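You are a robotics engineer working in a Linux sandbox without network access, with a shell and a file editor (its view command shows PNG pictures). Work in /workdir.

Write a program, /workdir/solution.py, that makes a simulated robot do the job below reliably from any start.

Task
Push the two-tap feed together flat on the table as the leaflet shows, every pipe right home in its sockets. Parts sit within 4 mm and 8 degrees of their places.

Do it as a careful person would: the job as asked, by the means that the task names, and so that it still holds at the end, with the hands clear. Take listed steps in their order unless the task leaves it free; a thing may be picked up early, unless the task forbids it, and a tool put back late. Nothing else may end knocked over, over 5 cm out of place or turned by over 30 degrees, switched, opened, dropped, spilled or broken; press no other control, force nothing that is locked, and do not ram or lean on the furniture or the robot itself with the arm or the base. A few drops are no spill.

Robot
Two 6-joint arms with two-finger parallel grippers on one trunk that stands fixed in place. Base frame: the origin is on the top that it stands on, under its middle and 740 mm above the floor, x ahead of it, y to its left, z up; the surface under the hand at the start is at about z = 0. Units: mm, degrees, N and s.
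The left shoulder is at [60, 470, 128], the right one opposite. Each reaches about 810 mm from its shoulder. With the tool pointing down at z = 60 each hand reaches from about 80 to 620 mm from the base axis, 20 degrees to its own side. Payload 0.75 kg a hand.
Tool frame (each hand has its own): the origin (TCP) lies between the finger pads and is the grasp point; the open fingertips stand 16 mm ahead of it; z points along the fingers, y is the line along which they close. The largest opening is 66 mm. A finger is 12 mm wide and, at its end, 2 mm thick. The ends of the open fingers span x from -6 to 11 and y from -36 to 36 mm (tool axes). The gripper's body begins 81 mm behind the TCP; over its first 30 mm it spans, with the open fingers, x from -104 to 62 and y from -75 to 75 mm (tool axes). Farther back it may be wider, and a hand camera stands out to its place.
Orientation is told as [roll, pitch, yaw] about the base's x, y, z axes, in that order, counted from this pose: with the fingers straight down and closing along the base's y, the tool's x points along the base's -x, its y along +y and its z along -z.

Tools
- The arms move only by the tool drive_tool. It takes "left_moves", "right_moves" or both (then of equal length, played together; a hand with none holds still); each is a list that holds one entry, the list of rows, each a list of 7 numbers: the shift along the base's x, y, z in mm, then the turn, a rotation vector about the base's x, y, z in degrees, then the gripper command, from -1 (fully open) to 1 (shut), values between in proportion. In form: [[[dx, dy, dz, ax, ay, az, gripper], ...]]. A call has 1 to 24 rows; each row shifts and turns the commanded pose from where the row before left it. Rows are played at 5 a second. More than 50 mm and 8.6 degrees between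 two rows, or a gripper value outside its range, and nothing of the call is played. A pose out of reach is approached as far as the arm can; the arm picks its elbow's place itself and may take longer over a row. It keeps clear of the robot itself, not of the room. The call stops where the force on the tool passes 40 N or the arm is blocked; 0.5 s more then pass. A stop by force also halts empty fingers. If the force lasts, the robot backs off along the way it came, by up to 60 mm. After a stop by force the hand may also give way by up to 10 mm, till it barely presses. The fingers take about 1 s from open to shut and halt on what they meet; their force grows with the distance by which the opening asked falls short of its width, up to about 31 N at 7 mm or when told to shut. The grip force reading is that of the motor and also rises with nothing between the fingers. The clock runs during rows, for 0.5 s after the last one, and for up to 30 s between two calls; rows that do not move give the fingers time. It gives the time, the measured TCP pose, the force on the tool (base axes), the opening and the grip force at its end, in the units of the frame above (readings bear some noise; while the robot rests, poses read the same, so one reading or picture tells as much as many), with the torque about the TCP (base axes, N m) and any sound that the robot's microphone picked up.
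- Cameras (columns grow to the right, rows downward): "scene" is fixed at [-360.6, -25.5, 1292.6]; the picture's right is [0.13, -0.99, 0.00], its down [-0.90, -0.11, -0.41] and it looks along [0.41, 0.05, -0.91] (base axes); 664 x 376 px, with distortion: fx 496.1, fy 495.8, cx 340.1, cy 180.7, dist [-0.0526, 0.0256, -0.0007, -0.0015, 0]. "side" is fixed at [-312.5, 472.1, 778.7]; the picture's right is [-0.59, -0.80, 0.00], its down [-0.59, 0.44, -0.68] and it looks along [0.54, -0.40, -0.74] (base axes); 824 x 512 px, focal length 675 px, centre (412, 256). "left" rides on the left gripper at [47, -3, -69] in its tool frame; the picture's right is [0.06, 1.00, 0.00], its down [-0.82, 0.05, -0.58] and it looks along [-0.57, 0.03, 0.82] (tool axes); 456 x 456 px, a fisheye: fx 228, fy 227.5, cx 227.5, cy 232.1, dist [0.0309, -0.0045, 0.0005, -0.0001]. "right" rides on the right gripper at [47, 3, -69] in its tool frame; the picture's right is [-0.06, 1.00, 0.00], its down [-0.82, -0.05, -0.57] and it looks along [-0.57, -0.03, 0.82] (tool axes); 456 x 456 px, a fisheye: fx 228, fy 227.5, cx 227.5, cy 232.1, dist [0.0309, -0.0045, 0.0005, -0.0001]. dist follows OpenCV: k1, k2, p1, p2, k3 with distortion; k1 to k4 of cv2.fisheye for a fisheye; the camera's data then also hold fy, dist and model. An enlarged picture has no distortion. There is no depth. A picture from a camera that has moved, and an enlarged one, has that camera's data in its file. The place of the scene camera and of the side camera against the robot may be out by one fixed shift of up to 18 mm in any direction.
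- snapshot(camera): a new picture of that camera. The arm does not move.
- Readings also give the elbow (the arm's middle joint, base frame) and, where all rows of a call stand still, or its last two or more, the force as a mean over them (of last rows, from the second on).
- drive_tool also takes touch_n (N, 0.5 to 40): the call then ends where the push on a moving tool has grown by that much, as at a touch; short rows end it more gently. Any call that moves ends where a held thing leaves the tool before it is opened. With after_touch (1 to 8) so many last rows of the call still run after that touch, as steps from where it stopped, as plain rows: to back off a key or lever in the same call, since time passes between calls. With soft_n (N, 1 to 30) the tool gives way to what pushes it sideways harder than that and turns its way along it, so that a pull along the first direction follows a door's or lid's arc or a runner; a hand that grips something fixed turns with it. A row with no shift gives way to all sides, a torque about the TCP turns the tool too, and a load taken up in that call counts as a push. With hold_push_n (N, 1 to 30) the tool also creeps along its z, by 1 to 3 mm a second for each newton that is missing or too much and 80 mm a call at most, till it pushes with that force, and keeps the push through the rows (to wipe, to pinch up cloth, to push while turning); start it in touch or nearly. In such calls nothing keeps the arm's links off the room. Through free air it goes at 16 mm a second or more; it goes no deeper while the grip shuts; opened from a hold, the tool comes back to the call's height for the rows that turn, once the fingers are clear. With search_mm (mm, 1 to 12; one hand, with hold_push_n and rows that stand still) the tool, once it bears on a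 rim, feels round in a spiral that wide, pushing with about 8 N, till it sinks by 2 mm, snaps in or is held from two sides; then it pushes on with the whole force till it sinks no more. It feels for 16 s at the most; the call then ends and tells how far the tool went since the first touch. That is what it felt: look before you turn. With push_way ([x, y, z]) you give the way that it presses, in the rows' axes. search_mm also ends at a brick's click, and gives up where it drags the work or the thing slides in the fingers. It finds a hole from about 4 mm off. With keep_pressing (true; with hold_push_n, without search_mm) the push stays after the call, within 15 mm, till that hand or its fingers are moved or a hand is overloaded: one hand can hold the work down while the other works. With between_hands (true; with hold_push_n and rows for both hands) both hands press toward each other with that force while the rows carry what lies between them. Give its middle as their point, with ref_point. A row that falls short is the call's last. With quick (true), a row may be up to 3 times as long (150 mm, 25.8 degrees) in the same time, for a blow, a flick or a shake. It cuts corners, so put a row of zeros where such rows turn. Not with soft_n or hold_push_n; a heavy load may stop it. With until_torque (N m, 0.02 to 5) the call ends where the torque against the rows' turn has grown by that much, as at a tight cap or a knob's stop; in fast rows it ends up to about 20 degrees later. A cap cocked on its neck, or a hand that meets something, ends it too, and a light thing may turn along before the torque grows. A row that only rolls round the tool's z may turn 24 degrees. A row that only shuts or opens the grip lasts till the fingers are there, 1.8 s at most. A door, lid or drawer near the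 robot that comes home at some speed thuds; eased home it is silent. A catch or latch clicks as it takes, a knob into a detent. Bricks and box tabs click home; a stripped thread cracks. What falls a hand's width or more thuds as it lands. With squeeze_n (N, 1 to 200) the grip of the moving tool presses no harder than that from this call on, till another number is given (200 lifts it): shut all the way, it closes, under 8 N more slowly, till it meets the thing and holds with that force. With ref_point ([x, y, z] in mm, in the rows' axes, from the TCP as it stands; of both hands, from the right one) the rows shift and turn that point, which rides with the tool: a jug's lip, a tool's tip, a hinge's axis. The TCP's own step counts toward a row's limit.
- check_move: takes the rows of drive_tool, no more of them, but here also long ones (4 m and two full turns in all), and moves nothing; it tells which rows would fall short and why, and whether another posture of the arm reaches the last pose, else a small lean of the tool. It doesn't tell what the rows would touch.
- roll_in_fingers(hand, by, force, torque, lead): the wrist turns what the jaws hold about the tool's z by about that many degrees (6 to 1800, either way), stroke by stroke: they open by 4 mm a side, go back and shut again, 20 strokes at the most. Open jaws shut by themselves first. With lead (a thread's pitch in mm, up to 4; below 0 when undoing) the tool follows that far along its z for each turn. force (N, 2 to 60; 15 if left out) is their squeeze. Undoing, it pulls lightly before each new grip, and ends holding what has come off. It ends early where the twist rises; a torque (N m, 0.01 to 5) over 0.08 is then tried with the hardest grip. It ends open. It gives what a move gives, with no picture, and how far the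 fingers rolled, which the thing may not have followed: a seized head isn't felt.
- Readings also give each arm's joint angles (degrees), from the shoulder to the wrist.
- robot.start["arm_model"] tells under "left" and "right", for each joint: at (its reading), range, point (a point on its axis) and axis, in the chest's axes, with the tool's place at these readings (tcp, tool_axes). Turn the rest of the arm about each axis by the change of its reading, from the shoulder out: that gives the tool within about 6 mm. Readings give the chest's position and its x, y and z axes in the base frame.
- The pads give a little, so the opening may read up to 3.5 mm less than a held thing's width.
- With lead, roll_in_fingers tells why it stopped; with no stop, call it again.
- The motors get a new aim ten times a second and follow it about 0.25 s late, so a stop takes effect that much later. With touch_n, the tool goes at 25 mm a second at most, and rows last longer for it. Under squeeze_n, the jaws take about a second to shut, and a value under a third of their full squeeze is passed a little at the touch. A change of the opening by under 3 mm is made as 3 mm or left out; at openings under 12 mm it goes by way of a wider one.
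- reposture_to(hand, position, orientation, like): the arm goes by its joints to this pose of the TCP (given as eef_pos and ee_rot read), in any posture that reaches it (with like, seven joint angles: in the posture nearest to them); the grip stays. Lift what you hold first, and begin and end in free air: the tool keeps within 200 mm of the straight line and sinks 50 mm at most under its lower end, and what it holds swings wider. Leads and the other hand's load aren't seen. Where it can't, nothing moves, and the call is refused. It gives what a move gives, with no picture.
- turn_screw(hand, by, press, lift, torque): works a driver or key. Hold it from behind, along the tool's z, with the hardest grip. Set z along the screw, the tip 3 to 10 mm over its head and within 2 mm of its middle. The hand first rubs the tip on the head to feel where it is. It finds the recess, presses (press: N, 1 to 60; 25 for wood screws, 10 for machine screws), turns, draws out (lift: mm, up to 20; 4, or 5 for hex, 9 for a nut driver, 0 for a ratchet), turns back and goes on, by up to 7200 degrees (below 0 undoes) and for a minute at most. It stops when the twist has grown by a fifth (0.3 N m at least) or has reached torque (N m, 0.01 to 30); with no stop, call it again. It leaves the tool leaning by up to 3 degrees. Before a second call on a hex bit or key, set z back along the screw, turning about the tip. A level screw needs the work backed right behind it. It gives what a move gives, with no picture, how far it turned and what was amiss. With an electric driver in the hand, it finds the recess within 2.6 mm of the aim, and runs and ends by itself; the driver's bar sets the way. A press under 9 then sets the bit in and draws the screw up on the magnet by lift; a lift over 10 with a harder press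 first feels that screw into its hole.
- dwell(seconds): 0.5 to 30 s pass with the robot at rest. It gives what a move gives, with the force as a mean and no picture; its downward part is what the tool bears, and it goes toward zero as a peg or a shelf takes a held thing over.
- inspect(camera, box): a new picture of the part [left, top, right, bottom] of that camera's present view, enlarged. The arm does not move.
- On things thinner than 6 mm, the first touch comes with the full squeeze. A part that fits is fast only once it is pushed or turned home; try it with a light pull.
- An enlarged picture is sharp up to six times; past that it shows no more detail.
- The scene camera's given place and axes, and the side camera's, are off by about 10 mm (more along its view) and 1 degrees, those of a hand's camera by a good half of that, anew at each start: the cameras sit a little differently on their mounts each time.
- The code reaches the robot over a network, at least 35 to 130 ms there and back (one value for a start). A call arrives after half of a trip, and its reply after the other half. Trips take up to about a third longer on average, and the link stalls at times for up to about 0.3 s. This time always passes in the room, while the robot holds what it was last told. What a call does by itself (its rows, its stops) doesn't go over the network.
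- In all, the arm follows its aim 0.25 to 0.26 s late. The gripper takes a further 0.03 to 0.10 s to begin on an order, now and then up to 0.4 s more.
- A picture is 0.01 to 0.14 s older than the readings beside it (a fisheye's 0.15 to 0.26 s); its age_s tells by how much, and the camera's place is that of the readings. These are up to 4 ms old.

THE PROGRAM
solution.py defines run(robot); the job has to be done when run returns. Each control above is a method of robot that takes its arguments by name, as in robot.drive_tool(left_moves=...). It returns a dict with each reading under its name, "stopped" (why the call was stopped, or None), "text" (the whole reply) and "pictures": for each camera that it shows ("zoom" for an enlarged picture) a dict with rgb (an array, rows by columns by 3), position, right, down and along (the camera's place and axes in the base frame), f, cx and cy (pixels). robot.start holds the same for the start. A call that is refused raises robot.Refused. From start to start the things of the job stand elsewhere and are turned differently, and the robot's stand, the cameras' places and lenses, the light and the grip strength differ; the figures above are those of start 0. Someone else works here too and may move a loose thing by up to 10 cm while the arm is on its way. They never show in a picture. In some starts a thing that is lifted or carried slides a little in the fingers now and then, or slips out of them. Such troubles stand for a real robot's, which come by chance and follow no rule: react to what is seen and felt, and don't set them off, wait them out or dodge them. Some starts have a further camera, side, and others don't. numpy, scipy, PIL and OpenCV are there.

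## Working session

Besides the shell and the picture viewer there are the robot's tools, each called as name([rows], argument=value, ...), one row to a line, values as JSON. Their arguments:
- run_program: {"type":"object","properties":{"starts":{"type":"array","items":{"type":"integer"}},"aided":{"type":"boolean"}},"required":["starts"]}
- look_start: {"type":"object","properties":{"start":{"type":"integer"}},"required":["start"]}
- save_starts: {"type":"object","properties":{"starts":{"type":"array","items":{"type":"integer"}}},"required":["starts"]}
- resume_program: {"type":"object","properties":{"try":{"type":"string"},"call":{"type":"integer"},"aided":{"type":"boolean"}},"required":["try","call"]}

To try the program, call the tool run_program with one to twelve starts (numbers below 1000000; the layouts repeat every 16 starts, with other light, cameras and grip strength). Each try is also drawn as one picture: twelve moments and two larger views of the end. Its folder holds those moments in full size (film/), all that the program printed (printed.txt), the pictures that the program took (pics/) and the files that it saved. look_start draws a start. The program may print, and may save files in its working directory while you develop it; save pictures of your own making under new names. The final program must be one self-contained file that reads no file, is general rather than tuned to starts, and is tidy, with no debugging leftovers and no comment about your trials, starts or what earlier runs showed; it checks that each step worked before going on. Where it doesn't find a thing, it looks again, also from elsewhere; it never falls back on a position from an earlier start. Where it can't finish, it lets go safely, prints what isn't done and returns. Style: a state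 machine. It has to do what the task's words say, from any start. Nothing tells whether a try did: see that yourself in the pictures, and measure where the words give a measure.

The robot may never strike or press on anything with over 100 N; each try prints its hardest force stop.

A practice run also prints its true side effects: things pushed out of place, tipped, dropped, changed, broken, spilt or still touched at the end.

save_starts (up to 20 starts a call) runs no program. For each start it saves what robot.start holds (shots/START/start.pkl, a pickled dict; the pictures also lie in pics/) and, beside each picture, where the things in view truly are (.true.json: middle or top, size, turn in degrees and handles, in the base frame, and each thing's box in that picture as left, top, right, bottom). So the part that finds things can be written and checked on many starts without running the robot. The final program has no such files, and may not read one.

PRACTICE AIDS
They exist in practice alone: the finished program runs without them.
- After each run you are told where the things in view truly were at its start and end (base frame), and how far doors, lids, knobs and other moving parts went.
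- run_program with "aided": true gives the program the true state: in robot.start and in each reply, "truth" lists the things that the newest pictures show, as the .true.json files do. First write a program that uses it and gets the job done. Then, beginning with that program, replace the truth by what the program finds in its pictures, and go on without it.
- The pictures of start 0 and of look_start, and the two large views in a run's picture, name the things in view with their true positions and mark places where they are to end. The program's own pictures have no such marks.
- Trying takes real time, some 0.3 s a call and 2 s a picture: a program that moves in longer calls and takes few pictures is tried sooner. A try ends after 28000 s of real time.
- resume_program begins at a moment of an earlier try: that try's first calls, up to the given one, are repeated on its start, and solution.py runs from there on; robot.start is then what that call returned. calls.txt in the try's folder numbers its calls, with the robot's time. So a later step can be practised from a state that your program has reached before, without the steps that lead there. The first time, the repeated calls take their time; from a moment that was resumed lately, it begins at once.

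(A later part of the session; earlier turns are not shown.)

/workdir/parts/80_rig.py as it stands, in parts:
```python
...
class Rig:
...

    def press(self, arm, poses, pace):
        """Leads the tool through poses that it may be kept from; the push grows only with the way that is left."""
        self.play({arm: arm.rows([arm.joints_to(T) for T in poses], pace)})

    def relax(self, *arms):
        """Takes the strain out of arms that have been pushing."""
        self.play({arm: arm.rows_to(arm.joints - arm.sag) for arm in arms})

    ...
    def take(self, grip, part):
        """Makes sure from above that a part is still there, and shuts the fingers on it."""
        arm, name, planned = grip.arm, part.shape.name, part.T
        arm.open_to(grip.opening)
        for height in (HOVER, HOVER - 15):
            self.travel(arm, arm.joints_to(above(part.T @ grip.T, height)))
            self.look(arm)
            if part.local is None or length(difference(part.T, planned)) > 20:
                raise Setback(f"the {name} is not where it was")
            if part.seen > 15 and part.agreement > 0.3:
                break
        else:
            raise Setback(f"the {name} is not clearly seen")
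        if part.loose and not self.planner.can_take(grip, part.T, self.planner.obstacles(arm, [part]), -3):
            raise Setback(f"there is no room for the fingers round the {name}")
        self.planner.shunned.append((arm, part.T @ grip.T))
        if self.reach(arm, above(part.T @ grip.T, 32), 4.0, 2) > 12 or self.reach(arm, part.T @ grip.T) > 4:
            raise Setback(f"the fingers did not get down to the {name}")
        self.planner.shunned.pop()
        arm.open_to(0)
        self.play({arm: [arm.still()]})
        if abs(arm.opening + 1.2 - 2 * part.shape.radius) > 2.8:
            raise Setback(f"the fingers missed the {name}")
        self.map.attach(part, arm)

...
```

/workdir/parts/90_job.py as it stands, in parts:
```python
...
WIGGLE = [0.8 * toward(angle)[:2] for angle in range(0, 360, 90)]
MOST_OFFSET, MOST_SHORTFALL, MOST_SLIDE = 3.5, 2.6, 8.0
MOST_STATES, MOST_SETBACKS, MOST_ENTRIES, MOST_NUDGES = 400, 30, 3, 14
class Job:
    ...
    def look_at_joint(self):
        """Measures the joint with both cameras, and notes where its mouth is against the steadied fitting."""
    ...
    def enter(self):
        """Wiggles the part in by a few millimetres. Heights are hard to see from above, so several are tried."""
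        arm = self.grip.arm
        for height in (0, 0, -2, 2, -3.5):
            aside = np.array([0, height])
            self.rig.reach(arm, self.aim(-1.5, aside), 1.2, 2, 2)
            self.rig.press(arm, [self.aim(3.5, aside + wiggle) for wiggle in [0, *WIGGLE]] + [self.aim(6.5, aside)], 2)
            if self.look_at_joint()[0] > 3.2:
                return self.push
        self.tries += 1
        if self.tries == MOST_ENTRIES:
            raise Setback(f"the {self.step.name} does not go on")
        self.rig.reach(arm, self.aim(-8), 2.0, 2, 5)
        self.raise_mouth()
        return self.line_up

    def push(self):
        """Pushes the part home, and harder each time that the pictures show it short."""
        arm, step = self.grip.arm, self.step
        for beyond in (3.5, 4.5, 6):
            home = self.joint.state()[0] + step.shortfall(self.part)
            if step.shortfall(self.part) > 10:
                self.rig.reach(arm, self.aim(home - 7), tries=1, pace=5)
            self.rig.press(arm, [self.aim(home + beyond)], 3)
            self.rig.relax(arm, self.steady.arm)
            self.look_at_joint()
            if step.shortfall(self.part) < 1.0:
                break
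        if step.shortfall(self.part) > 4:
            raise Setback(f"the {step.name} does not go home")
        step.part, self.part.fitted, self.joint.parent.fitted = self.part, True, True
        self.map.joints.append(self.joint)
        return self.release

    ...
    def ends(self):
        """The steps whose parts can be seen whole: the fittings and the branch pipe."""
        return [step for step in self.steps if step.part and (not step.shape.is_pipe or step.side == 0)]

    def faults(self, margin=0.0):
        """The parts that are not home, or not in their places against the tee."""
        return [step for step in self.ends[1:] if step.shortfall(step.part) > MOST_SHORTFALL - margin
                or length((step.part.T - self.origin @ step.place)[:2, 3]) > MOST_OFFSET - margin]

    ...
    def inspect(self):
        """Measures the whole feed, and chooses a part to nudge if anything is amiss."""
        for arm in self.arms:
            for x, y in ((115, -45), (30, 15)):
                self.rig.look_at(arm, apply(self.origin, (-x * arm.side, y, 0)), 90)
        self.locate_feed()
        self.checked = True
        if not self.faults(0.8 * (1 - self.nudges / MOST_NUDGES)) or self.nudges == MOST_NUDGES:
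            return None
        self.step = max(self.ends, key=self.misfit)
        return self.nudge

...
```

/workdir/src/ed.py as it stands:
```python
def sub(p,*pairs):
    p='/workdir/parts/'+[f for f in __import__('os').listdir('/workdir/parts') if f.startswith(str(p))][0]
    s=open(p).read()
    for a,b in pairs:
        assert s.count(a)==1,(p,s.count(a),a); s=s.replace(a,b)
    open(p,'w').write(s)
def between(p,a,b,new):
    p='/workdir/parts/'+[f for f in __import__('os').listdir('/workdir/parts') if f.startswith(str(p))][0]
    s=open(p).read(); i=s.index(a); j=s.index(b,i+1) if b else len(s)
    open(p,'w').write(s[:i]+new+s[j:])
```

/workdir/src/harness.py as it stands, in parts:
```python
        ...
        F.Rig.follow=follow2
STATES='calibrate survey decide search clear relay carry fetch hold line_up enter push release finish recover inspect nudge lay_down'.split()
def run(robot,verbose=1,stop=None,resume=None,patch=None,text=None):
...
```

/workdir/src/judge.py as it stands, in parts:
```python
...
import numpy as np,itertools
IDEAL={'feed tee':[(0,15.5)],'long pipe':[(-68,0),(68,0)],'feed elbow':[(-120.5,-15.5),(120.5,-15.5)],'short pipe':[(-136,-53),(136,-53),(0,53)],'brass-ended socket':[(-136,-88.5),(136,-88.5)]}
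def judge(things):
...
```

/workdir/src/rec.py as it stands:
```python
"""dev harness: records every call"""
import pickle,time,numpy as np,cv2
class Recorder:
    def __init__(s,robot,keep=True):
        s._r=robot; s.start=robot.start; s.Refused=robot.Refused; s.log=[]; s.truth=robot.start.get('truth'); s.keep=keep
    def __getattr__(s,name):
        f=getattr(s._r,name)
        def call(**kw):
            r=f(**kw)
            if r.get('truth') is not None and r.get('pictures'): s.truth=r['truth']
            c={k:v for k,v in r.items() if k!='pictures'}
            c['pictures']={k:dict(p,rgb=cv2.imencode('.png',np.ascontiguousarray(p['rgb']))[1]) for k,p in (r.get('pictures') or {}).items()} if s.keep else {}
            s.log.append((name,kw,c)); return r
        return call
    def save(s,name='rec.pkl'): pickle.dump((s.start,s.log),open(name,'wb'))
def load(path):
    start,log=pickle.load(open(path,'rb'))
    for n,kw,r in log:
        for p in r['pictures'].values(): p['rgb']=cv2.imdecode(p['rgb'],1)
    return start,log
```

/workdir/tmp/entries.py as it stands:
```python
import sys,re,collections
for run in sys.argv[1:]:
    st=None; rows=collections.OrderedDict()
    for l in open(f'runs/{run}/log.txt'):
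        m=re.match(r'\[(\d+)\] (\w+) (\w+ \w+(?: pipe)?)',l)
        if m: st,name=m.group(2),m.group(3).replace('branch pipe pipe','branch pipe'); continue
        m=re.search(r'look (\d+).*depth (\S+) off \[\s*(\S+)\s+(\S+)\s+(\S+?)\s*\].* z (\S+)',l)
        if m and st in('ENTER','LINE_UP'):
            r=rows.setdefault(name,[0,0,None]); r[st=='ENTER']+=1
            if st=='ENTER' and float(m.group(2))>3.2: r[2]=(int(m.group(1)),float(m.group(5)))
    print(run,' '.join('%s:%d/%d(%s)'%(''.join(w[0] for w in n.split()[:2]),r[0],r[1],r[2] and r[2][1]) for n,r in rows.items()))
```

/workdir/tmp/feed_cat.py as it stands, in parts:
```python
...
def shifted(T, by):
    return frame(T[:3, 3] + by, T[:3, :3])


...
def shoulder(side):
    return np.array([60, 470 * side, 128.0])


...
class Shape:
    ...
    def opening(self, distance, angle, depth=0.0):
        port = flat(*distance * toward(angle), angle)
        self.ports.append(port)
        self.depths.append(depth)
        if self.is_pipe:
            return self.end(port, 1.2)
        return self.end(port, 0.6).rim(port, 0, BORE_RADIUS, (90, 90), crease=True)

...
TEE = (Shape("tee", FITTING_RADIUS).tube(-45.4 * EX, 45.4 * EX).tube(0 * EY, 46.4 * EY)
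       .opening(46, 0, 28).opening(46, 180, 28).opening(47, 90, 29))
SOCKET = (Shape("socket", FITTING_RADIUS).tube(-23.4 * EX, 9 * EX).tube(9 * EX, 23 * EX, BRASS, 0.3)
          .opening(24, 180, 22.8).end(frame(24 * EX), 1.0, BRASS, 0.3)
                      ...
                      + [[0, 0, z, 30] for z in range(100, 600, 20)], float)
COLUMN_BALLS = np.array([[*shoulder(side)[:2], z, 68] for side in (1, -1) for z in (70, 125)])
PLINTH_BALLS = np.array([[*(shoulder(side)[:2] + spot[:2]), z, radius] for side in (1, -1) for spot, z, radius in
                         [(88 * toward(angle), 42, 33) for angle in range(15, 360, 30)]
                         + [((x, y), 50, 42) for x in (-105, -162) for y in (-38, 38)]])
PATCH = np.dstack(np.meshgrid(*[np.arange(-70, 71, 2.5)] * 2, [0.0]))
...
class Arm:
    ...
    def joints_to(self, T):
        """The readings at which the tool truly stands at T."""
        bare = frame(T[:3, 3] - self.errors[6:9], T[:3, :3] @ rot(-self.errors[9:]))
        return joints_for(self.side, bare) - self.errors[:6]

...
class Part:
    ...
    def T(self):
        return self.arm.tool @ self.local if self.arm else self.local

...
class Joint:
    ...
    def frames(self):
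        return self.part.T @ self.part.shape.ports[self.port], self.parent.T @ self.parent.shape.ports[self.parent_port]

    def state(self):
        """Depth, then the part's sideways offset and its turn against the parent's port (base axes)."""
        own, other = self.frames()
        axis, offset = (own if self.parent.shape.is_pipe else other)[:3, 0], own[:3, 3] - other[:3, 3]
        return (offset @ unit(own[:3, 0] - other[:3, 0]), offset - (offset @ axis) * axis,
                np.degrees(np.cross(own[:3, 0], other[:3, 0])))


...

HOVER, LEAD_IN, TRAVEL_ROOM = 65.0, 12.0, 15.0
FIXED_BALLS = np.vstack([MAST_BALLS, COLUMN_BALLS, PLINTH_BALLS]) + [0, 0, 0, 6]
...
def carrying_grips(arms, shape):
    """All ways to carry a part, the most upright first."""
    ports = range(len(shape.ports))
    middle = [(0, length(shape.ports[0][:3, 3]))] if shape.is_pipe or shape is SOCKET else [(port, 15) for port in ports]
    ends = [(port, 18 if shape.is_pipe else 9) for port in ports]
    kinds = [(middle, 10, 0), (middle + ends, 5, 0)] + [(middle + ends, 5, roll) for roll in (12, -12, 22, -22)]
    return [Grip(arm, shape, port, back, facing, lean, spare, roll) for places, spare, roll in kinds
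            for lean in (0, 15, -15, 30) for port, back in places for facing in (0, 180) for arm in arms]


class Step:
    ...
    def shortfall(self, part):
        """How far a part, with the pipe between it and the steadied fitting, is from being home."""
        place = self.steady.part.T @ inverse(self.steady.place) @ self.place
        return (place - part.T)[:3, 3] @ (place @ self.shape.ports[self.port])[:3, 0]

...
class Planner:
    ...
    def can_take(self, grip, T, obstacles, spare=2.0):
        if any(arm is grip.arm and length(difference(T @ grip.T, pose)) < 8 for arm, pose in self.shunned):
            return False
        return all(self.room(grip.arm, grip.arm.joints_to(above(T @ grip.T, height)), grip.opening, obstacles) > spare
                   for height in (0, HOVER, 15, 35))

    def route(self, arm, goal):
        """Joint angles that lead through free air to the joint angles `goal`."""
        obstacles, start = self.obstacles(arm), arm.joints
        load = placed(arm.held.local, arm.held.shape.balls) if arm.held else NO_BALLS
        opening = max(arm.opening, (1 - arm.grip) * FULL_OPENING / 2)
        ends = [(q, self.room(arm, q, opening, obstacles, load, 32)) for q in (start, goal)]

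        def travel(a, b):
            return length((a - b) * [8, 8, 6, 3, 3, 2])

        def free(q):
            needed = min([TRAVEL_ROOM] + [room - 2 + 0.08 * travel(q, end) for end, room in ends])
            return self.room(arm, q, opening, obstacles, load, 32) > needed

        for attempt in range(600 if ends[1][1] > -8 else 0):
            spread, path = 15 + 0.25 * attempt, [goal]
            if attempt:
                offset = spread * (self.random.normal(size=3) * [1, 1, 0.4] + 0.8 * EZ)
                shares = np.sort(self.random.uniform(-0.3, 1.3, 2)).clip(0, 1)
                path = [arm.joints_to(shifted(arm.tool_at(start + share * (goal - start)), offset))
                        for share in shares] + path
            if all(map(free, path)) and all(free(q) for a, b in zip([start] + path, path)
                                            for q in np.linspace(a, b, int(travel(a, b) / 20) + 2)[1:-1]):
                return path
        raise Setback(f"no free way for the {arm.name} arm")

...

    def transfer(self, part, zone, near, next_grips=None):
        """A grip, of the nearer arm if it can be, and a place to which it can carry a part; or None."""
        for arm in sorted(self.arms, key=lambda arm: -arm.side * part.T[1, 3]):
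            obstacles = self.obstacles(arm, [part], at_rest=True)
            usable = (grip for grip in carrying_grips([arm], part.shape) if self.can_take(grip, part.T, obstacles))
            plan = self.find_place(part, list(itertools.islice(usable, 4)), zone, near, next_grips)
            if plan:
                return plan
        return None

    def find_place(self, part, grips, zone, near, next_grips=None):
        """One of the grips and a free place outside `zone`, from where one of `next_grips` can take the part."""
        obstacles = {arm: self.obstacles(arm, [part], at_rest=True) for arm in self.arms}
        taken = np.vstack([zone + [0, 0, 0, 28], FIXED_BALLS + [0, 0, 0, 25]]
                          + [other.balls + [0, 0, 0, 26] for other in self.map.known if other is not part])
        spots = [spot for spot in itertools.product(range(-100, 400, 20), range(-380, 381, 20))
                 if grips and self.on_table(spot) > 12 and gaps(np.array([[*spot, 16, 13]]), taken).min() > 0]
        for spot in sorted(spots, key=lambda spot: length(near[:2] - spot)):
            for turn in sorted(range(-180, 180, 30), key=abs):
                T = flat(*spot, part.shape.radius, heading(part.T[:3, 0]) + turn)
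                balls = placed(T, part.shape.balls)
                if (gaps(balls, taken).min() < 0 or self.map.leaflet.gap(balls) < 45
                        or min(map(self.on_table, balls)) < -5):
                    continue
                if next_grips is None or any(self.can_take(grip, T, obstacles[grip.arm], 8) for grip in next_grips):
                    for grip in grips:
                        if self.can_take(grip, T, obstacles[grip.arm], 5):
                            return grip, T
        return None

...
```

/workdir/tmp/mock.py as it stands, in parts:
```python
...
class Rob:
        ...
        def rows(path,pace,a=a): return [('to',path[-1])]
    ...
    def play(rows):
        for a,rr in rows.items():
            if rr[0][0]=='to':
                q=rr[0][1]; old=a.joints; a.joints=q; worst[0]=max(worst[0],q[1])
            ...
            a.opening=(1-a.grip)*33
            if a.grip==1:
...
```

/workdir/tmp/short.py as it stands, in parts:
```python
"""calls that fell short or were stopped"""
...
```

```bash
cd /workdir && cat > tmp/e9.py <<'P'
import sys; sys.path.insert(0,'src')
from ed import *
between(40,'COLUMN_BALLS =','PATCH =','''COLUMN_BALLS = np.array([[*shoulder(side)[:2], z, 68] for side in (1, -1) for z in (70, 125)])
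PLINTH_BALLS = np.array([[*(shoulder(side)[:2] + (x, y)), z, radius] for side in (1, -1) for x, y, z, radius in
                         [(0, 0, 40, 107), *itertools.product((-95, -162), (-35, 35), [50], [42])]])
''')
sub(30,('.opening(47, 90, 29))\nSOCKET','.opening(47, 90, 27.7))\nSOCKET'))
sub(70,('for roll in (12, -12, 22, -22)]','for roll in (12, -12, 22, -22, 30, -30)]'))
between(70,'    def transfer(','    def find_place','''    def transfer(self, part, zone, near, next_grips=None):
        """A grip, of the nearer arm if it can be, and a place to which it can carry a part; or None."""
        for spare in (2, -2, TIGHTEST):
            choices = [self.usable_grips(arm, part, spare) for arm in self.arms[::1 if part.T[1, 3] > 0 else -1]]
            if any(choices):
                break
        return next(filter(None, (self.find_place(part, grips, zone, near, next_grips) for grips in choices)), None)

    def usable_grips(self, arm, part, spare):
        obstacles = self.obstacles(arm, [part], at_rest=True)
        grips = (grip for grip in carrying_grips([arm], part.shape) if self.can_take(grip, part.T, obstacles, spare))
        return list(itertools.islice(grips, 4))

''')
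sub(70,('HOVER, LEAD_IN, TRAVEL_ROOM = 65.0, 12.0, 15.0','HOVER, LEAD_IN, TRAVEL_ROOM, TIGHTEST = 65.0, 12.0, 15.0, -6.0'),
       ('if ends[1][1] > -8 else 0','if ends[1][1] > TIGHTEST - 3 else 0'))
sub(80,('self.planner.obstacles(arm, [part]), -3):','self.planner.obstacles(arm, [part]), TIGHTEST - 1):'))
between(80,'    def press(','    def relax','''    def press(self, paths, pace):
        """Leads tools through poses that they may be kept from; the push grows only with the way that is left."""
        self.play({arm: arm.rows([arm.joints_to(T) for T in poses], pace) for arm, poses in paths.items()})

''')
sub(90,('''self.rig.press(arm, [self.aim(3.5, aside + wiggle) for wiggle in [0, *WIGGLE]] + [self.aim(6.5, aside)], 2)''',
'''wiggles = [self.aim(3.5, aside + wiggle) for wiggle in [0, *WIGGLE]]
            self.rig.press({arm: wiggles + [self.aim(6.5, aside)]}, 2)'''),
('''            if self.look_at_joint()[0] > 3.2:
                return self.push''','''            if self.look_at_joint()[0] > 3.2:
                return self.slide_on'''),
('MOST_OFFSET, MOST_SHORTFALL, MOST_SLIDE = 3.5, 2.6, 8.0','MOST_OFFSET, MOST_SHORTFALL, MOST_SLIDE = 3.5, 3.0, 8.0'),
('self.faults(0.8 * (1','self.faults(1.3 * (1'))
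between(90,'    def push(self):','        if step.shortfall(self.part) > 4:','''    def slide_on(self):
        """Slides the part on in strokes. Where it binds, it is wiggled and the other hand leans against it."""
        arm, other = self.grip.arm, self.steady.arm
        anchor, axis, lean = other.tool, self.joint.frames()[0][:3, 0], 0.0
        for _ in range(8):
            if self.step.shortfall(self.part) < 8:
                break
            lean = np.clip(lean + 1.5 * (other.tool - anchor)[:3, 3] @ axis, 0, 30)
            depth = self.joint.state()[0] + min(self.step.shortfall(self.part) - 5, 9) + lean / 2
            wiggles = [self.aim(depth, 2 * wiggle) for wiggle in WIGGLE if lean > 3]
            self.rig.press({arm: wiggles + [self.aim(depth)], other: [shifted(anchor, -lean * axis)]}, 4)
        return self.push

    def push(self):
        """Pushes the part home, and harder each time that the pictures show it short."""
        arm, step = self.grip.arm, self.step
        for beyond in (3.5, 4.5, 6):
            self.rig.press({arm: [self.aim(self.joint.state()[0] + step.shortfall(self.part) + beyond)]}, 3)
            self.rig.relax(arm, self.steady.arm)
            self.look_at_joint()
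            if step.shortfall(self.part) < 1.0:
                break
''')
P
python tmp/e9.py && sed -i "s/(-136,-53),(136,-53),(0,53)/(-136,-53),(136,-53),(0,54.4)/" src/judge.py && sed -i "s/enter push release/enter slide_on push release/" src/harness.py && cat tmp/mock.py | head -80
```

```text
"""runs the job's logic without robot or vision"""
import sys,io,contextlib; sys.path.insert(0,'tmp')
import plan; from plan import *
F=plan.F=load.load('99')
class Rob:
    class Refused(Exception): pass
def run(n,verbose=False,jitter=0,seed=0):
    M,T=setup(n); rng=np.random.default_rng(seed)
    if jitter:
        for p in M.known:
            for _ in range(20):
                old=p.local; p.local=F.stepped(old,np.r_[rng.normal(0,jitter,2),0,0,0,rng.normal(0,jitter)])
                if F.gaps(p.balls,np.vstack([F.FIXED_BALLS]+[o.balls for o in M.known if o is not p])).min()>18 and M.leaflet.gap(p.balls)>30: break
                p.local=old
    r=Rob(); r.start=pickle.load(open(f'shots/{n}/start.pkl','rb')); job=F.Job(r)
    rig=job.rig; job.map=rig.map=M; job.arms=rig.arms=M.arms; job.planner=rig.planner=F.Planner(M)
    log=[]; worst=[0]
    for a in M.arms:
        a.calibrated=True; a.joints=F.resting(a)
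        def rows(path,pace,a=a): return [('to',path[-1])]
        a.rows=rows
    def play(rows):
        for a,rr in rows.items():
            if rr[0][0]=='to':
                q=rr[0][1]; old=a.joints; a.joints=q; worst[0]=max(worst[0],q[1])
                if a.held and job.joint and job.joint.part is a.held and not a.held.fitted and F.length(job.joint.state()[1])<3 and job.joint.state()[0]>job.step.depth: a.joints=a.joints_to(job.aim(job.step.depth))
            a.opening=(1-a.grip)*33
            if a.grip==1:
                p=min(M.known,key=lambda p:F.length(p.balls[:,:3]-a.tool[:3,3]).min()-2*p.shape.radius); a.opening=2*p.shape.radius-1.2
    def look(*arms,**k):
        for p in M.known: p.seen,p.agreement=99,1
        if job.joint and job.joint.parent.shape.is_pipe: job.joint.parent.local[2,3]=18
    rig.play=lambda rows,**k:play(rows); rig.look=look; rig.relax=lambda *a:None
    for name in 'clear relay carry fetch nudge recover lay_down inspect'.split():
        def w(f=getattr(job,name),name=name):
            log.append(name[:3]+(job.grip.arm.name[0].upper() if name in('carry','fetch') else ''))
            if verbose: print(name,job.step.name,job.part.shape.name,job.part.T[:2,3],job.goal[:2,3])
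            if name=='inspect':
                for s in job.steps: s.part.local[2,3]=16
            return f()
        setattr(job,name,w)
    t=time.time(); out=io.StringIO()
    with contextlib.redirect_stdout(sys.stdout if verbose else out): job.run(job.decide)
    print(n,'X0 %.0f'%job.origin[0,3],'carries',sum(l.startswith('car') for l in log),'j2max %.0f'%worst[0],'%.0fs'%(time.time()-t),[x[:60] for x in sorted(set(out.getvalue().split('\n')))[1:]],flush=True)
if __name__=='__main__':
    for n in map(int,sys.argv[3:]): run(n,sys.argv[1]=='v',float(sys.argv[2]))
```

```bash
cd /workdir && (OMP_NUM_THREADS=1 python tmp/mock.py q 0 0 1 2 3 4 5 6 7 > tmp/m1.txt 2>&1 & OMP_NUM_THREADS=1 python tmp/mock.py q 0 8 9 10 11 12 13 14 15 > tmp/m2.txt 2>&1; wait); cat tmp/m1.txt tmp/m2.txt
```

```text
0 X0 150 carries 5 j2max 55 6s ['The feed is together.']
1 X0 170 carries 8 j2max 54 8s ['The feed is together.']
2 X0 150 carries 9 j2max 55 6s ['The feed is together.']
3 X0 150 carries 8 j2max 54 8s ['The feed is together.']
4 X0 190 carries 7 j2max 52 6s ['The feed is together.']
5 X0 210 carries 8 j2max 57 4s ['The feed is together.']
6 X0 130 carries 7 j2max 49 7s ['The feed is together.']
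7 X0 150 carries 7 j2max 53 5s ['The feed is together.']
8 X0 170 carries 9 j2max 54 9s ['The feed is together.']
9 X0 150 carries 9 j2max 54 8s ['The feed is together.']
10 X0 150 carries 12 j2max 54 9s ['The feed is together.']
11 X0 150 carries 8 j2max 54 7s ['The feed is together.']
12 X0 150 carries 5 j2max 54 7s ['The feed is together.']
13 X0 150 carries 7 j2max 54 7s ['The feed is together.']
14 X0 140 carries 6 j2max 54 6s ['The feed is together.']
15 X0 150 carries 9 j2max 54 7s ['The feed is together.']
```

```bash
cd /workdir; cat solution.py
```

```text
import sys; sys.path.insert(0,'/workdir/src')
import harness
def run(robot): harness.run(robot,verbose=2)
```

run_program(starts=[9,2,3,4,6,7,10,11], aided=true)

```text
start 9: the program ran to its end; ended at 1337 s after 815 calls; force stops 0; side effects: none; picture: runs/024_start9/film.png
truly, at the start (base frame, mm): feed tee middle [346.0, 1.0, 16.0], turned -58.0 degrees; long pipe middle [277.0, 143.0, 13.0], turned -74.0 degrees; feed elbow middle [28.0, 268.0, 16.0], turned 7.0 degrees; short pipe middle [154.0, -254.0, 13.0], turned -98.0 degrees; brass-ended socket middle [3.0, -122.0, 16.0], turned -55.0 degrees; long pipe middle [266.0, 222.0, 13.0], turned -76.0 degrees; feed elbow middle [218.0, 7.0, 16.0], turned -154.0 degrees; short pipe middle [338.0, -209.0, 13.0], turned -71.0 degrees; brass-ended socket middle [63.0, -317.0, 16.0], turned -94.0 degrees; short pipe middle [122.0, -151.0, 13.0], turned -167.0 degrees; two-tap feed leaflet middle [530.0, -1.0, 133.0], turned -90.0 degrees; folding rule middle [538.0, 420.0, 17.0], turned -78.0 degrees
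truly, at the end (base frame, mm): feed tee middle [183.0, 4.0, 16.0], turned -90.0 degrees; long pipe middle [166.0, -64.0, 16.0], turned 179.0 degrees; feed elbow middle [152.0, 126.0, 16.0], turned -179.0 degrees; short pipe middle [112.0, -132.0, 16.0], turned 91.0 degrees; brass-ended socket middle [78.0, 140.0, 16.0], turned 90.0 degrees; long pipe middle [167.0, 73.0, 16.0], turned -180.0 degrees; feed elbow middle [150.0, -117.0, 16.0], turned 90.0 degrees; short pipe middle [114.0, 140.0, 16.0], turned -89.0 degrees; brass-ended socket middle [77.0, -133.0, 16.0], turned 91.0 degrees; short pipe middle [222.0, 4.0, 16.0], turned 180.0 degrees; folding rule middle [538.0, 420.0, 17.0], turned -78.0 degrees; duct tape middle [538.0, -550.0, 24.0], turned -90.0 degrees
The feed is together.
END 1347s calls 811 setbacks 0 nudges 3 known 10 tee [167.1   4.2] -90.3  le 0.2(-0.2,-1.2,0.6) re 0.5(0.5,-0.3,0.3) ls 0.5(0.9,-1.7,0.5) rs 0.4(2.1,-0.6,1.1) bp 0.4(0.2,0.4,-0.2)
TRUE tee-frame max 2.5 best-fit max 1.5 z (16.0, 16.0) | lp(-1.0,-0.5) lp(0.0,-1.5) el(-1.5,0.0) el(0.5,-2.0) sp(0.0,-0.5) sp(0.0,-2.5) sp(0.0,0.1) so(0.0,-1.0) so(1.0,-2.0)

start 2: the program ran to its end; ended at 1125 s after 703 calls; force stops 0; side effects: none; picture: runs/024_start2/film.png
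truly, at the start (base frame, mm): feed tee middle [109.0, 107.0, 16.0], turned 10.0 degrees; long pipe middle [243.0, 225.0, 13.0], turned -101.0 degrees; feed elbow middle [84.0, 199.0, 16.0], turned -171.0 degrees; short pipe middle [251.0, -153.0, 13.0], turned -98.0 degrees; brass-ended socket middle [153.0, -162.0, 16.0], turned -63.0 degrees; long pipe middle [271.0, 318.0, 13.0], turned -125.0 degrees; feed elbow middle [295.0, 121.0, 16.0], turned -144.0 degrees; short pipe middle [355.0, -244.0, 13.0], turned -117.0 degrees; brass-ended socket middle [91.0, -305.0, 16.0], turned -63.0 degrees; short pipe middle [42.0, -102.0, 13.0], turned -120.0 degrees; two-tap feed leaflet middle [524.0, -83.0, 133.0], turned -95.0 degrees; folding rule middle [538.0, 470.0, 17.0], turned -78.0 degrees
truly, at the end (base frame, mm): feed tee middle [190.0, 4.0, 16.0], turned -90.0 degrees; long pipe middle [175.0, -65.0, 16.0], turned -180.0 degrees; feed elbow middle [162.0, 126.0, 16.0], turned 179.0 degrees; short pipe middle [230.0, 3.0, 16.0], turned 89.0 degrees; brass-ended socket middle [89.0, 142.0, 16.0], turned 89.0 degrees; long pipe middle [176.0, 73.0, 16.0], turned -2.0 degrees; feed elbow middle [159.0, -118.0, 16.0], turned 89.0 degrees; short pipe middle [121.0, -132.0, 16.0], turned -92.0 degrees; brass-ended socket middle [86.0, -131.0, 16.0], turned 88.0 degrees; short pipe middle [124.0, 142.0, 16.0], turned -41.0 degrees; folding rule middle [538.0, 470.0, 17.0], turned -78.0 degrees; duct tape middle [538.0, -500.0, 24.0], turned -90.0 degrees; two-tap feed leaflet middle [524.0, -83.0, 133.0], turned -95.0 degrees
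The feed is together.
END 1175s calls 699 setbacks 0 nudges 1 known 10 tee [175.6   2.9] -90.6  le 0.6(-0.6,1.6,-0.7) re 1.1(1.1,0.7,-0.3) ls -0.1(-1.5,1.7,-0.7) rs 0.3(-0.0,0.3,-0.9) bp 0.9(0.2,0.9,-0.2)
TRUE tee-frame max 3.6 best-fit max 1.8 z (16.0, 16.0) | lp(-1.0,1.5) lp(1.0,0.5) el(-1.5,3.0) el(1.5,-0.0) sp(-2.0,2.5) sp(0.0,-0.5) sp(1.0,1.1) so(-2.0,3.0) so(-1.0,-0.0)

start 3: the program ran to its end; ended at 1200 s after 682 calls; force stops 0; side effects: none; picture: runs/024_start3/film.png
truly, at the start (base frame, mm): feed tee middle [250.0, -61.0, 16.0], turned 123.0 degrees; long pipe middle [231.0, 161.0, 13.0], turned -88.0 degrees; feed elbow middle [99.0, 310.0, 16.0], turned -152.0 degrees; short pipe middle [139.0, -323.0, 13.0], turned -65.0 degrees; brass-ended socket middle [106.0, -183.0, 16.0], turned -74.0 degrees; long pipe middle [245.0, 103.0, 13.0], turned -74.0 degrees; feed elbow middle [50.0, 170.0, 16.0], turned 53.0 degrees; short pipe middle [299.0, -287.0, 13.0], turned -121.0 degrees; brass-ended socket middle [204.0, -212.0, 16.0], turned -130.0 degrees; short pipe middle [8.0, -145.0, 13.0], turned 174.0 degrees; two-tap feed leaflet middle [521.0, 66.0, 133.0], turned -91.0 degrees; folding rule middle [538.0, 420.0, 17.0], turned -78.0 degrees
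truly, at the end (base frame, mm): feed tee middle [168.0, 15.0, 16.0], turned -88.0 degrees; long pipe middle [151.0, 82.0, 16.0], turned -179.0 degrees; feed elbow middle [143.0, -107.0, 16.0], turned 92.0 degrees; short pipe middle [105.0, -124.0, 16.0], turned 91.0 degrees; brass-ended socket middle [70.0, -125.0, 16.0], turned 92.0 degrees; long pipe middle [156.0, -54.0, 16.0], turned 3.0 degrees; feed elbow middle [135.0, 135.0, 16.0], turned -178.0 degrees; short pipe middle [207.0, 16.0, 16.0], turned 92.0 degrees; brass-ended socket middle [61.0, 147.0, 16.0], turned 92.0 degrees; short pipe middle [97.0, 148.0, 16.0], turned 1.0 degrees; folding rule middle [538.0, 420.0, 17.0], turned -78.0 degrees; two-tap feed leaflet middle [521.0, 66.0, 133.0], turned -91.0 degrees; duct tape middle [538.0, -550.0, 24.0], turned -90.0 degrees
The feed is together.
END 1186s calls 678 setbacks 0 nudges 3 known 10 tee [155.9  11.5] -88.5  le 0.2(-0.2,1.0,0.0) re 0.9(0.9,1.3,0.2) ls 0.4(0.3,0.6,0.3) rs 0.4(0.9,0.9,0.1) bp 0.4(0.2,0.4,-0.2)
TRUE tee-frame max 2.3 best-fit max 1.3 z (16.0, 16.0) | lp(0.4,0.8) lp(0.5,1.1) el(-0.6,2.2) el(0.6,1.8) sp(0.6,2.2) sp(0.7,0.7) sp(0.4,0.1) so(0.3,1.7) so(0.5,1.2)

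start 4: the program ran to its end; ended at 1351 s after 793 calls; force stops 0; side effects: none; picture: runs/024_start4/film.png
truly, at the start (base frame, mm): feed tee middle [184.0, -274.0, 16.0], turned 163.0 degrees; long pipe middle [-12.0, -131.0, 13.0], turned 107.0 degrees; feed elbow middle [105.0, 89.0, 16.0], turned -17.0 degrees; short pipe middle [31.0, 183.0, 13.0], turned 115.0 degrees; brass-ended socket middle [169.0, 171.0, 16.0], turned 89.0 degrees; long pipe middle [42.0, -214.0, 13.0], turned 118.0 degrees; feed elbow middle [149.0, -24.0, 16.0], turned 145.0 degrees; short pipe middle [-122.0, 256.0, 13.0], turned 62.0 degrees; brass-ended socket middle [133.0, 260.0, 16.0], turned 89.0 degrees; short pipe middle [266.0, 192.0, 13.0], turned 54.0 degrees
truly, at the end (base frame, mm): feed tee middle [179.0, -4.0, 16.0], turned -89.0 degrees; long pipe middle [162.0, 63.0, 16.0], turned -179.0 degrees; feed elbow middle [145.0, 115.0, 16.0], turned -178.0 degrees; short pipe middle [218.0, -3.0, 16.0], turned -88.0 degrees; brass-ended socket middle [71.0, 128.0, 16.0], turned 92.0 degrees; long pipe middle [165.0, -73.0, 16.0], turned 2.0 degrees; feed elbow middle [151.0, -126.0, 16.0], turned 91.0 degrees; short pipe middle [106.0, 129.0, 16.0], turned -87.0 degrees; brass-ended socket middle [79.0, -141.0, 16.0], turned 89.0 degrees; short pipe middle [114.0, -142.0, 16.0], turned -90.0 degrees
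The feed is together.
END 1419s calls 789 setbacks 0 nudges 4 known 10 tee [165.3  -5.1] -88.4  le 0.1(-0.1,-0.7,0.3) re 0.6(0.6,-0.2,-0.7) ls 0.5(0.4,-1.2,0.3) rs -0.4(-1.4,0.3,-1.5) bp 0.6(-0.0,0.6,0.1)
TRUE tee-frame max 2.8 best-fit max 2.1 z (16.0, 16.0) | lp(0.7,-0.3) lp(0.7,0.3) el(0.9,-0.9) el(1.0,0.9) sp(1.7,-2.2) sp(0.8,1.1) sp(-0.3,0.1) so(2.1,-1.7) so(-0.8,1.6)

start 6: the program ran to its end; ended at 1278 s after 744 calls; force stops 0; side effects: none; picture: runs/024_start6/film.png
truly, at the start (base frame, mm): feed tee middle [296.0, 55.0, 16.0], turned -78.0 degrees; long pipe middle [185.0, 73.0, 13.0], turned -117.0 degrees; feed elbow middle [118.0, 283.0, 16.0], turned 96.0 degrees; short pipe middle [279.0, -147.0, 13.0], turned -80.0 degrees; brass-ended socket middle [263.0, -202.0, 16.0], turned -102.0 degrees; long pipe middle [363.0, 181.0, 13.0], turned -84.0 degrees; feed elbow middle [25.0, 111.0, 16.0], turned -154.0 degrees; short pipe middle [189.0, -347.0, 13.0], turned -69.0 degrees; brass-ended socket middle [118.0, -218.0, 16.0], turned -84.0 degrees; short pipe middle [142.0, -107.0, 13.0], turned -161.0 degrees; two-tap feed leaflet middle [503.0, -101.0, 133.0], turned -80.0 degrees; folding rule middle [538.0, 420.0, 17.0], turned -78.0 degrees
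truly, at the end (base frame, mm): feed tee middle [209.0, -2.0, 16.0], turned -93.0 degrees; long pipe middle [198.0, 66.0, 16.0], turned -3.0 degrees; feed elbow middle [185.0, 120.0, 16.0], turned 177.0 degrees; short pipe middle [249.0, -4.0, 16.0], turned -93.0 degrees; brass-ended socket middle [113.0, 139.0, 16.0], turned 86.0 degrees; long pipe middle [190.0, -70.0, 16.0], turned 178.0 degrees; feed elbow middle [172.0, -121.0, 16.0], turned 87.0 degrees; short pipe middle [134.0, -134.0, 16.0], turned 85.0 degrees; brass-ended socket middle [98.0, -131.0, 16.0], turned 86.0 degrees; short pipe middle [148.0, 137.0, 16.0], turned -177.0 degrees; folding rule middle [538.0, 420.0, 17.0], turned -78.0 degrees; two-tap feed leaflet middle [503.0, -101.0, 133.0], turned -80.0 degrees; duct tape middle [538.0, -550.0, 24.0], turned -90.0 degrees
The feed is together.
END 1217s calls 740 setbacks 0 nudges 3 known 10 tee [191.8  -2.8] -92.9  le 0.1(-0.1,0.4,-0.1) re 0.5(0.5,0.8,-0.1) ls 0.4(-0.3,-0.0,-0.3) rs 0.9(-0.5,-0.1,-0.5) bp 0.9(0.0,0.9,0.1)
TRUE tee-frame max 1.4 best-fit max 1.3 z (16.0, 16.0) | lp(0.7,1.0) lp(0.9,0.1) el(-0.1,0.6) el(0.3,0.3) sp(0.4,0.3) sp(-0.3,0.5) sp(-0.1,1.1) so(0.2,0.8) so(-1.4,-0.1)

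start 7: the program ran to its end; ended at 1187 s after 700 calls; force stops 0; side effects: none; picture: runs/024_start7/film.png
truly, at the start (base frame, mm): feed tee middle [177.0, -2.0, 16.0], turned -70.0 degrees; long pipe middle [227.0, 259.0, 13.0], turned -76.0 degrees; feed elbow middle [32.0, 118.0, 16.0], turned -36.0 degrees; short pipe middle [166.0, -219.0, 13.0], turned -65.0 degrees; brass-ended socket middle [231.0, -116.0, 16.0], turned -90.0 degrees; long pipe middle [295.0, 365.0, 13.0], turned -119.0 degrees; feed elbow middle [114.0, 322.0, 16.0], turned 56.0 degrees; short pipe middle [323.0, -108.0, 13.0], turned -122.0 degrees; brass-ended socket middle [109.0, -121.0, 16.0], turned -65.0 degrees; short pipe middle [91.0, -34.0, 13.0], turned -157.0 degrees; two-tap feed leaflet middle [522.0, -82.0, 133.0], turned -84.0 degrees; folding rule middle [538.0, 520.0, 17.0], turned -78.0 degrees
truly, at the end (base frame, mm): feed tee middle [181.0, -1.0, 16.0], turned -91.0 degrees; long pipe middle [165.0, -69.0, 16.0], turned -180.0 degrees; feed elbow middle [150.0, -121.0, 16.0], turned 89.0 degrees; short pipe middle [112.0, -136.0, 16.0], turned -92.0 degrees; brass-ended socket middle [81.0, 137.0, 16.0], turned 90.0 degrees; long pipe middle [167.0, 68.0, 16.0], turned -2.0 degrees; feed elbow middle [154.0, 121.0, 16.0], turned 178.0 degrees; short pipe middle [116.0, 137.0, 16.0], turned -90.0 degrees; brass-ended socket middle [76.0, -135.0, 16.0], turned 89.0 degrees; short pipe middle [220.0, -1.0, 16.0], turned 179.0 degrees; duct tape middle [538.0, -450.0, 24.0], turned -90.0 degrees; folding rule middle [538.0, 520.0, 17.0], turned -78.0 degrees; two-tap feed leaflet middle [522.0, -82.0, 133.0], turned -84.0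 degrees
Setback: a move was cut short: right hand out of reach, approached as far as the arm can
The feed is together.
END 1181s calls 696 setbacks 1 nudges 1 known 10 tee [169.   -2.2] -90.8  le 0.8(-0.8,1.4,-0.3) re 0.4(0.4,1.3,0.1) ls -0.1(-0.7,1.5,0.2) rs 0.1(0.3,1.3,-0.1) bp 0.2(0.1,0.2,-0.0)
TRUE tee-frame max 2.1 best-fit max 1.2 z (16.0, 16.0) | lp(-0.7,0.3) lp(0.3,0.7) el(-1.0,1.9) el(0.0,2.1) sp(-0.8,1.1) sp(0.2,1.9) sp(-0.7,0.1) so(-0.2,1.6) so(-0.2,1.4)

start 10: the program ran to its end; ended at 1871 s after 1143 calls; force stops 0; side effects: none; picture: runs/024_start10/film.png
truly, at the start (base frame, mm): feed tee middle [328.0, 19.0, 16.0], turned -178.0 degrees; long pipe middle [298.0, 251.0, 13.0], turned -113.0 degrees; feed elbow middle [238.0, 151.0, 16.0], turned -45.0 degrees; short pipe middle [265.0, -148.0, 13.0], turned -77.0 degrees; brass-ended socket middle [121.0, -33.0, 16.0], turned -110.0 degrees; long pipe middle [167.0, 341.0, 13.0], turned -90.0 degrees; feed elbow middle [62.0, 140.0, 16.0], turned 16.0 degrees; short pipe middle [175.0, -137.0, 13.0], turned -89.0 degrees; brass-ended socket middle [167.0, -224.0, 16.0], turned -80.0 degrees; short pipe middle [50.0, -170.0, 13.0], turned -179.0 degrees; two-tap feed leaflet middle [515.0, 164.0, 133.0], turned -84.0 degrees; folding rule middle [538.0, 520.0, 17.0], turned -78.0 degrees
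truly, at the end (base frame, mm): feed tee middle [217.0, -14.0, 16.0], turned -89.0 degrees; long pipe middle [203.0, -82.0, 16.0], turned -178.0 degrees; feed elbow middle [189.0, -135.0, 16.0], turned 91.0 degrees; short pipe middle [146.0, 121.0, 16.0], turned -88.0 degrees; brass-ended socket middle [111.0, 120.0, 16.0], turned 91.0 degrees; long pipe middle [200.0, 54.0, 16.0], turned 1.0 degrees; feed elbow middle [184.0, 106.0, 16.0], turned -179.0 degrees; short pipe middle [152.0, -151.0, 16.0], turned -89.0 degrees; brass-ended socket middle [117.0, -152.0, 16.0], turned 92.0 degrees; short pipe middle [257.0, -13.0, 16.0], turned 94.0 degrees; two-tap feed leaflet middle [515.0, 164.0, 133.0], turned -84.0 degrees; duct tape middle [538.0, -450.0, 24.0], turned -90.0 degrees; folding rule middle [538.0, 520.0, 17.0], turned -78.0 degrees
Setback: the joint of the left elbow is not clearly seen
Setback: the joint of the left elbow is not clearly seen
Setback: a move was cut short: left hand out of reach, approached as far as the arm can
Setback: the branch pipe does not go on
The feed is together.
END 2139s calls 1139 setbacks 4 nudges 5 known 10 tee [200.8 -13.7] -89.3  le -0.1(0.1,0.2,0.1) re 0.5(0.5,0.9,0.2) ls 0.1(0.3,0.1,-0.1) rs 0.4(0.9,0.5,0.5) bp 1.5(0.1,1.5,-0.0)
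TRUE tee-frame max 1.6 best-fit max 0.6 z (16.0, 16.0) | lp(-0.3,-0.3) lp(-0.3,0.3) el(-0.1,0.1) el(-0.0,0.9) sp(-0.2,-0.1) sp(-0.2,1.1) sp(-0.3,1.1) so(0.2,0.4) so(0.2,1.6)

start 11: the program ran to its end; ended at 1800 s after 1081 calls; force stops 0; side effects: none; picture: runs/024_start11/film.png
truly, at the start (base frame, mm): feed tee middle [258.0, -97.0, 16.0], turned -165.0 degrees; long pipe middle [304.0, 65.0, 13.0], turned -70.0 degrees; feed elbow middle [118.0, 185.0, 16.0], turned 72.0 degrees; short pipe middle [335.0, -179.0, 13.0], turned -73.0 degrees; brass-ended socket middle [217.0, -184.0, 16.0], turned -106.0 degrees; long pipe middle [227.0, 133.0, 13.0], turned -87.0 degrees; feed elbow middle [151.0, 54.0, 16.0], turned -168.0 degrees; short pipe middle [241.0, -361.0, 13.0], turned -77.0 degrees; brass-ended socket middle [85.0, -228.0, 16.0], turned -98.0 degrees; short pipe middle [4.0, -121.0, 13.0], turned 178.0 degrees; two-tap feed leaflet middle [514.0, -25.0, 133.0], turned -84.0 degrees; duct tape middle [538.0, -550.0, 24.0], turned -90.0 degrees
truly, at the end (base frame, mm): feed tee middle [157.0, -17.0, 16.0], turned -86.0 degrees; long pipe middle [148.0, -86.0, 16.0], turned 5.0 degrees; feed elbow middle [119.0, 101.0, 16.0], turned -176.0 degrees; short pipe middle [197.0, -14.0, 16.0], turned -85.0 degrees; brass-ended socket middle [44.0, 111.0, 16.0], turned 94.0 degrees; long pipe middle [137.0, 50.0, 16.0], turned -177.0 degrees; feed elbow middle [136.0, -140.0, 16.0], turned 94.0 degrees; short pipe middle [100.0, -158.0, 16.0], turned 93.0 degrees; brass-ended socket middle [64.0, -160.0, 16.0], turned 94.0 degrees; short pipe middle [80.0, 114.0, 16.0], turned 7.0 degrees; folding rule middle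 [538.0, 420.0, 17.0], turned -78.0 degrees; duct tape middle [538.0, -550.0, 24.0], turned -90.0 degrees; two-tap feed leaflet middle [514.0, -25.0, 133.0], turned -84.0 degrees
Setback: the left elbow does not go on
The feed is together.
END 1977s calls 1077 setbacks 1 nudges 3 known 10 tee [142.8 -18.5] -85.8  le -0.2(0.2,1.1,-0.4) re 0.4(0.4,0.6,-0.2) ls 0.9(-0.2,0.2,-0.6) rs 0.3(-0.2,0.3,-0.5) bp 1.3(0.1,1.3,0.0)
TRUE tee-frame max 1.9 best-fit max 1.0 z (16.0, 16.0) | lp(-0.2,0.2) lp(0.2,1.7) el(0.1,1.3) el(0.7,1.5) sp(-0.1,0.8) sp(0.7,1.8) sp(-0.2,1.2) so(0.4,0.2) so(0.2,1.3)
```

```bash
cd /workdir; cp -r parts tmp/parts_024; python tmp/entries.py 024_start{9,2,3,4,6,7,10,11} 022_start{1,5,8,9}; python tmp/short.py 024_start{7,10}; grep -n Setback runs/024_start1{0,1}/log.txt
```

```text
024_start9 ll:4/1(1.4) rl:4/1(-0.8) le:2/1(-1.3) re:2/2(-0.8) ls:2/1(1.0) rs:6/14(-0.4) ls:3/1(0.6) rs:3/1(0.5) bp:2/1(0.6)
024_start2 ll:3/2(-1.9) rl:2/1(-0.7) le:4/1(-1.8) re:3/1(0.2) ls:2/5(-2.0) rs:2/3(-0.9) ls:2/1(-0.1) rs:2/1(0.1) bp:2/1(0.4)
024_start3 ll:2/1(-0.4) rl:2/1(0.2) le:2/1(-0.9) re:2/1(1.4) ls:2/1(-0.2) rs:2/1(-0.5) ls:2/1(-0.4) rs:2/1(0.1) bp:2/4(0.3)
024_start4 ll:2/1(-0.9) rl:2/1(-0.3) le:2/1(-2.1) re:2/1(-1.4) ls:4/8(-0.7) rs:2/4(1.0) ls:2/1(-0.4) rs:2/1(1.1) bp:2/4(0.4)
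024_start6 ll:4/2(-2.4) rl:3/1(-0.6) le:3/2(-2.5) re:2/1(-0.6) ls:2/2(0.7) rs:2/1(-0.0) ls:2/1(-0.2) rs:2/1(-0.3) bp:2/1(-1.1)
024_start7 ll:2/1(0.3) rl:2/1(-0.2) le:2/1(-0.0) re:2/1(-1.1) ls:2/1(-0.1) rs:2/2(0.1) ls:2/1(0.3) rs:2/1(-1.6) bp:4/7(0.3)
024_start10 ll:2/1(0.2) rl:2/1(-2.7) le:7/13(-0.1) re:3/1(-1.5) ls:2/1(0.3) rs:2/1(-0.4) ls:2/1(0.0) rs:2/1(-0.6) bp:11/24(1.3)
024_start11 ll:2/2(-1.1) rl:2/1(0.2) le:9/22(-0.9) re:2/5(-3.8) ls:4/9(-1.5) rs:6/13(0.7) ls:2/2(0.7) rs:2/1(-0.6) bp:5/7(0.4)
022_start1 ll:2/1(-0.3) rl:2/1(-0.1) le:2/1(-1.3) re:2/1(0.0) ls:6/12(0.3) rs:2/4(2.0) ls:2/1(1.3) rs:2/1(0.0) bp:5/8(-0.1)
022_start5 ll:2/1(-0.2) rl:2/5(-4.4) le:2/1(0.1) re:3/1(-0.0) ls:2/1(-0.0) rs:2/4(1.1) ls:2/1(-0.2) rs:2/1(-0.4) bp:4/7(0.6)
022_start8 ll:2/2(-0.3) rl:2/1(0.3) le:2/1(1.2) re:2/1(-0.1) ls:2/2(-0.6) rs:2/2(0.1) ls:2/1(-0.8) rs:2/1(-0.5) bp:2/1(0.6)
022_start9 ll:2/2(-1.6) rl:2/1(-0.7) le:2/2(-1.1) re:2/1(0.4) ls:4/8(-0.0) rs:2/1(-0.0) ls:2/1(-1.6)
024_start7 56 (+0) right [-144. -122.  204.] [116.  12.   0.  80.   8.  93.  77.]  row 1 (row 1: the arm would meet the robot's body; short by 12.0 mm and 3.0 degrees)
024_start10 555 (+0) left [ 62. 107.  30.] [105.  16.   0. 114. -34.  60. -59.] row 1 (row 1: the arm would meet the robot's body; short by 4.0 mm and 1.0 degrees)
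runs/024_start10/log.txt:218:Setback: the joint of the left elbow is not clearly seen
runs/024_start10/log.txt:276:Setback: the joint of the left elbow is not clearly seen
runs/024_start10/log.txt:436:Setback: a move was cut short: left hand out of reach, approached as far as the arm can
runs/024_start10/log.txt:692:Setback: the branch pipe does not go on
runs/024_start11/log.txt:270:Setback: the left elbow does not go on
```

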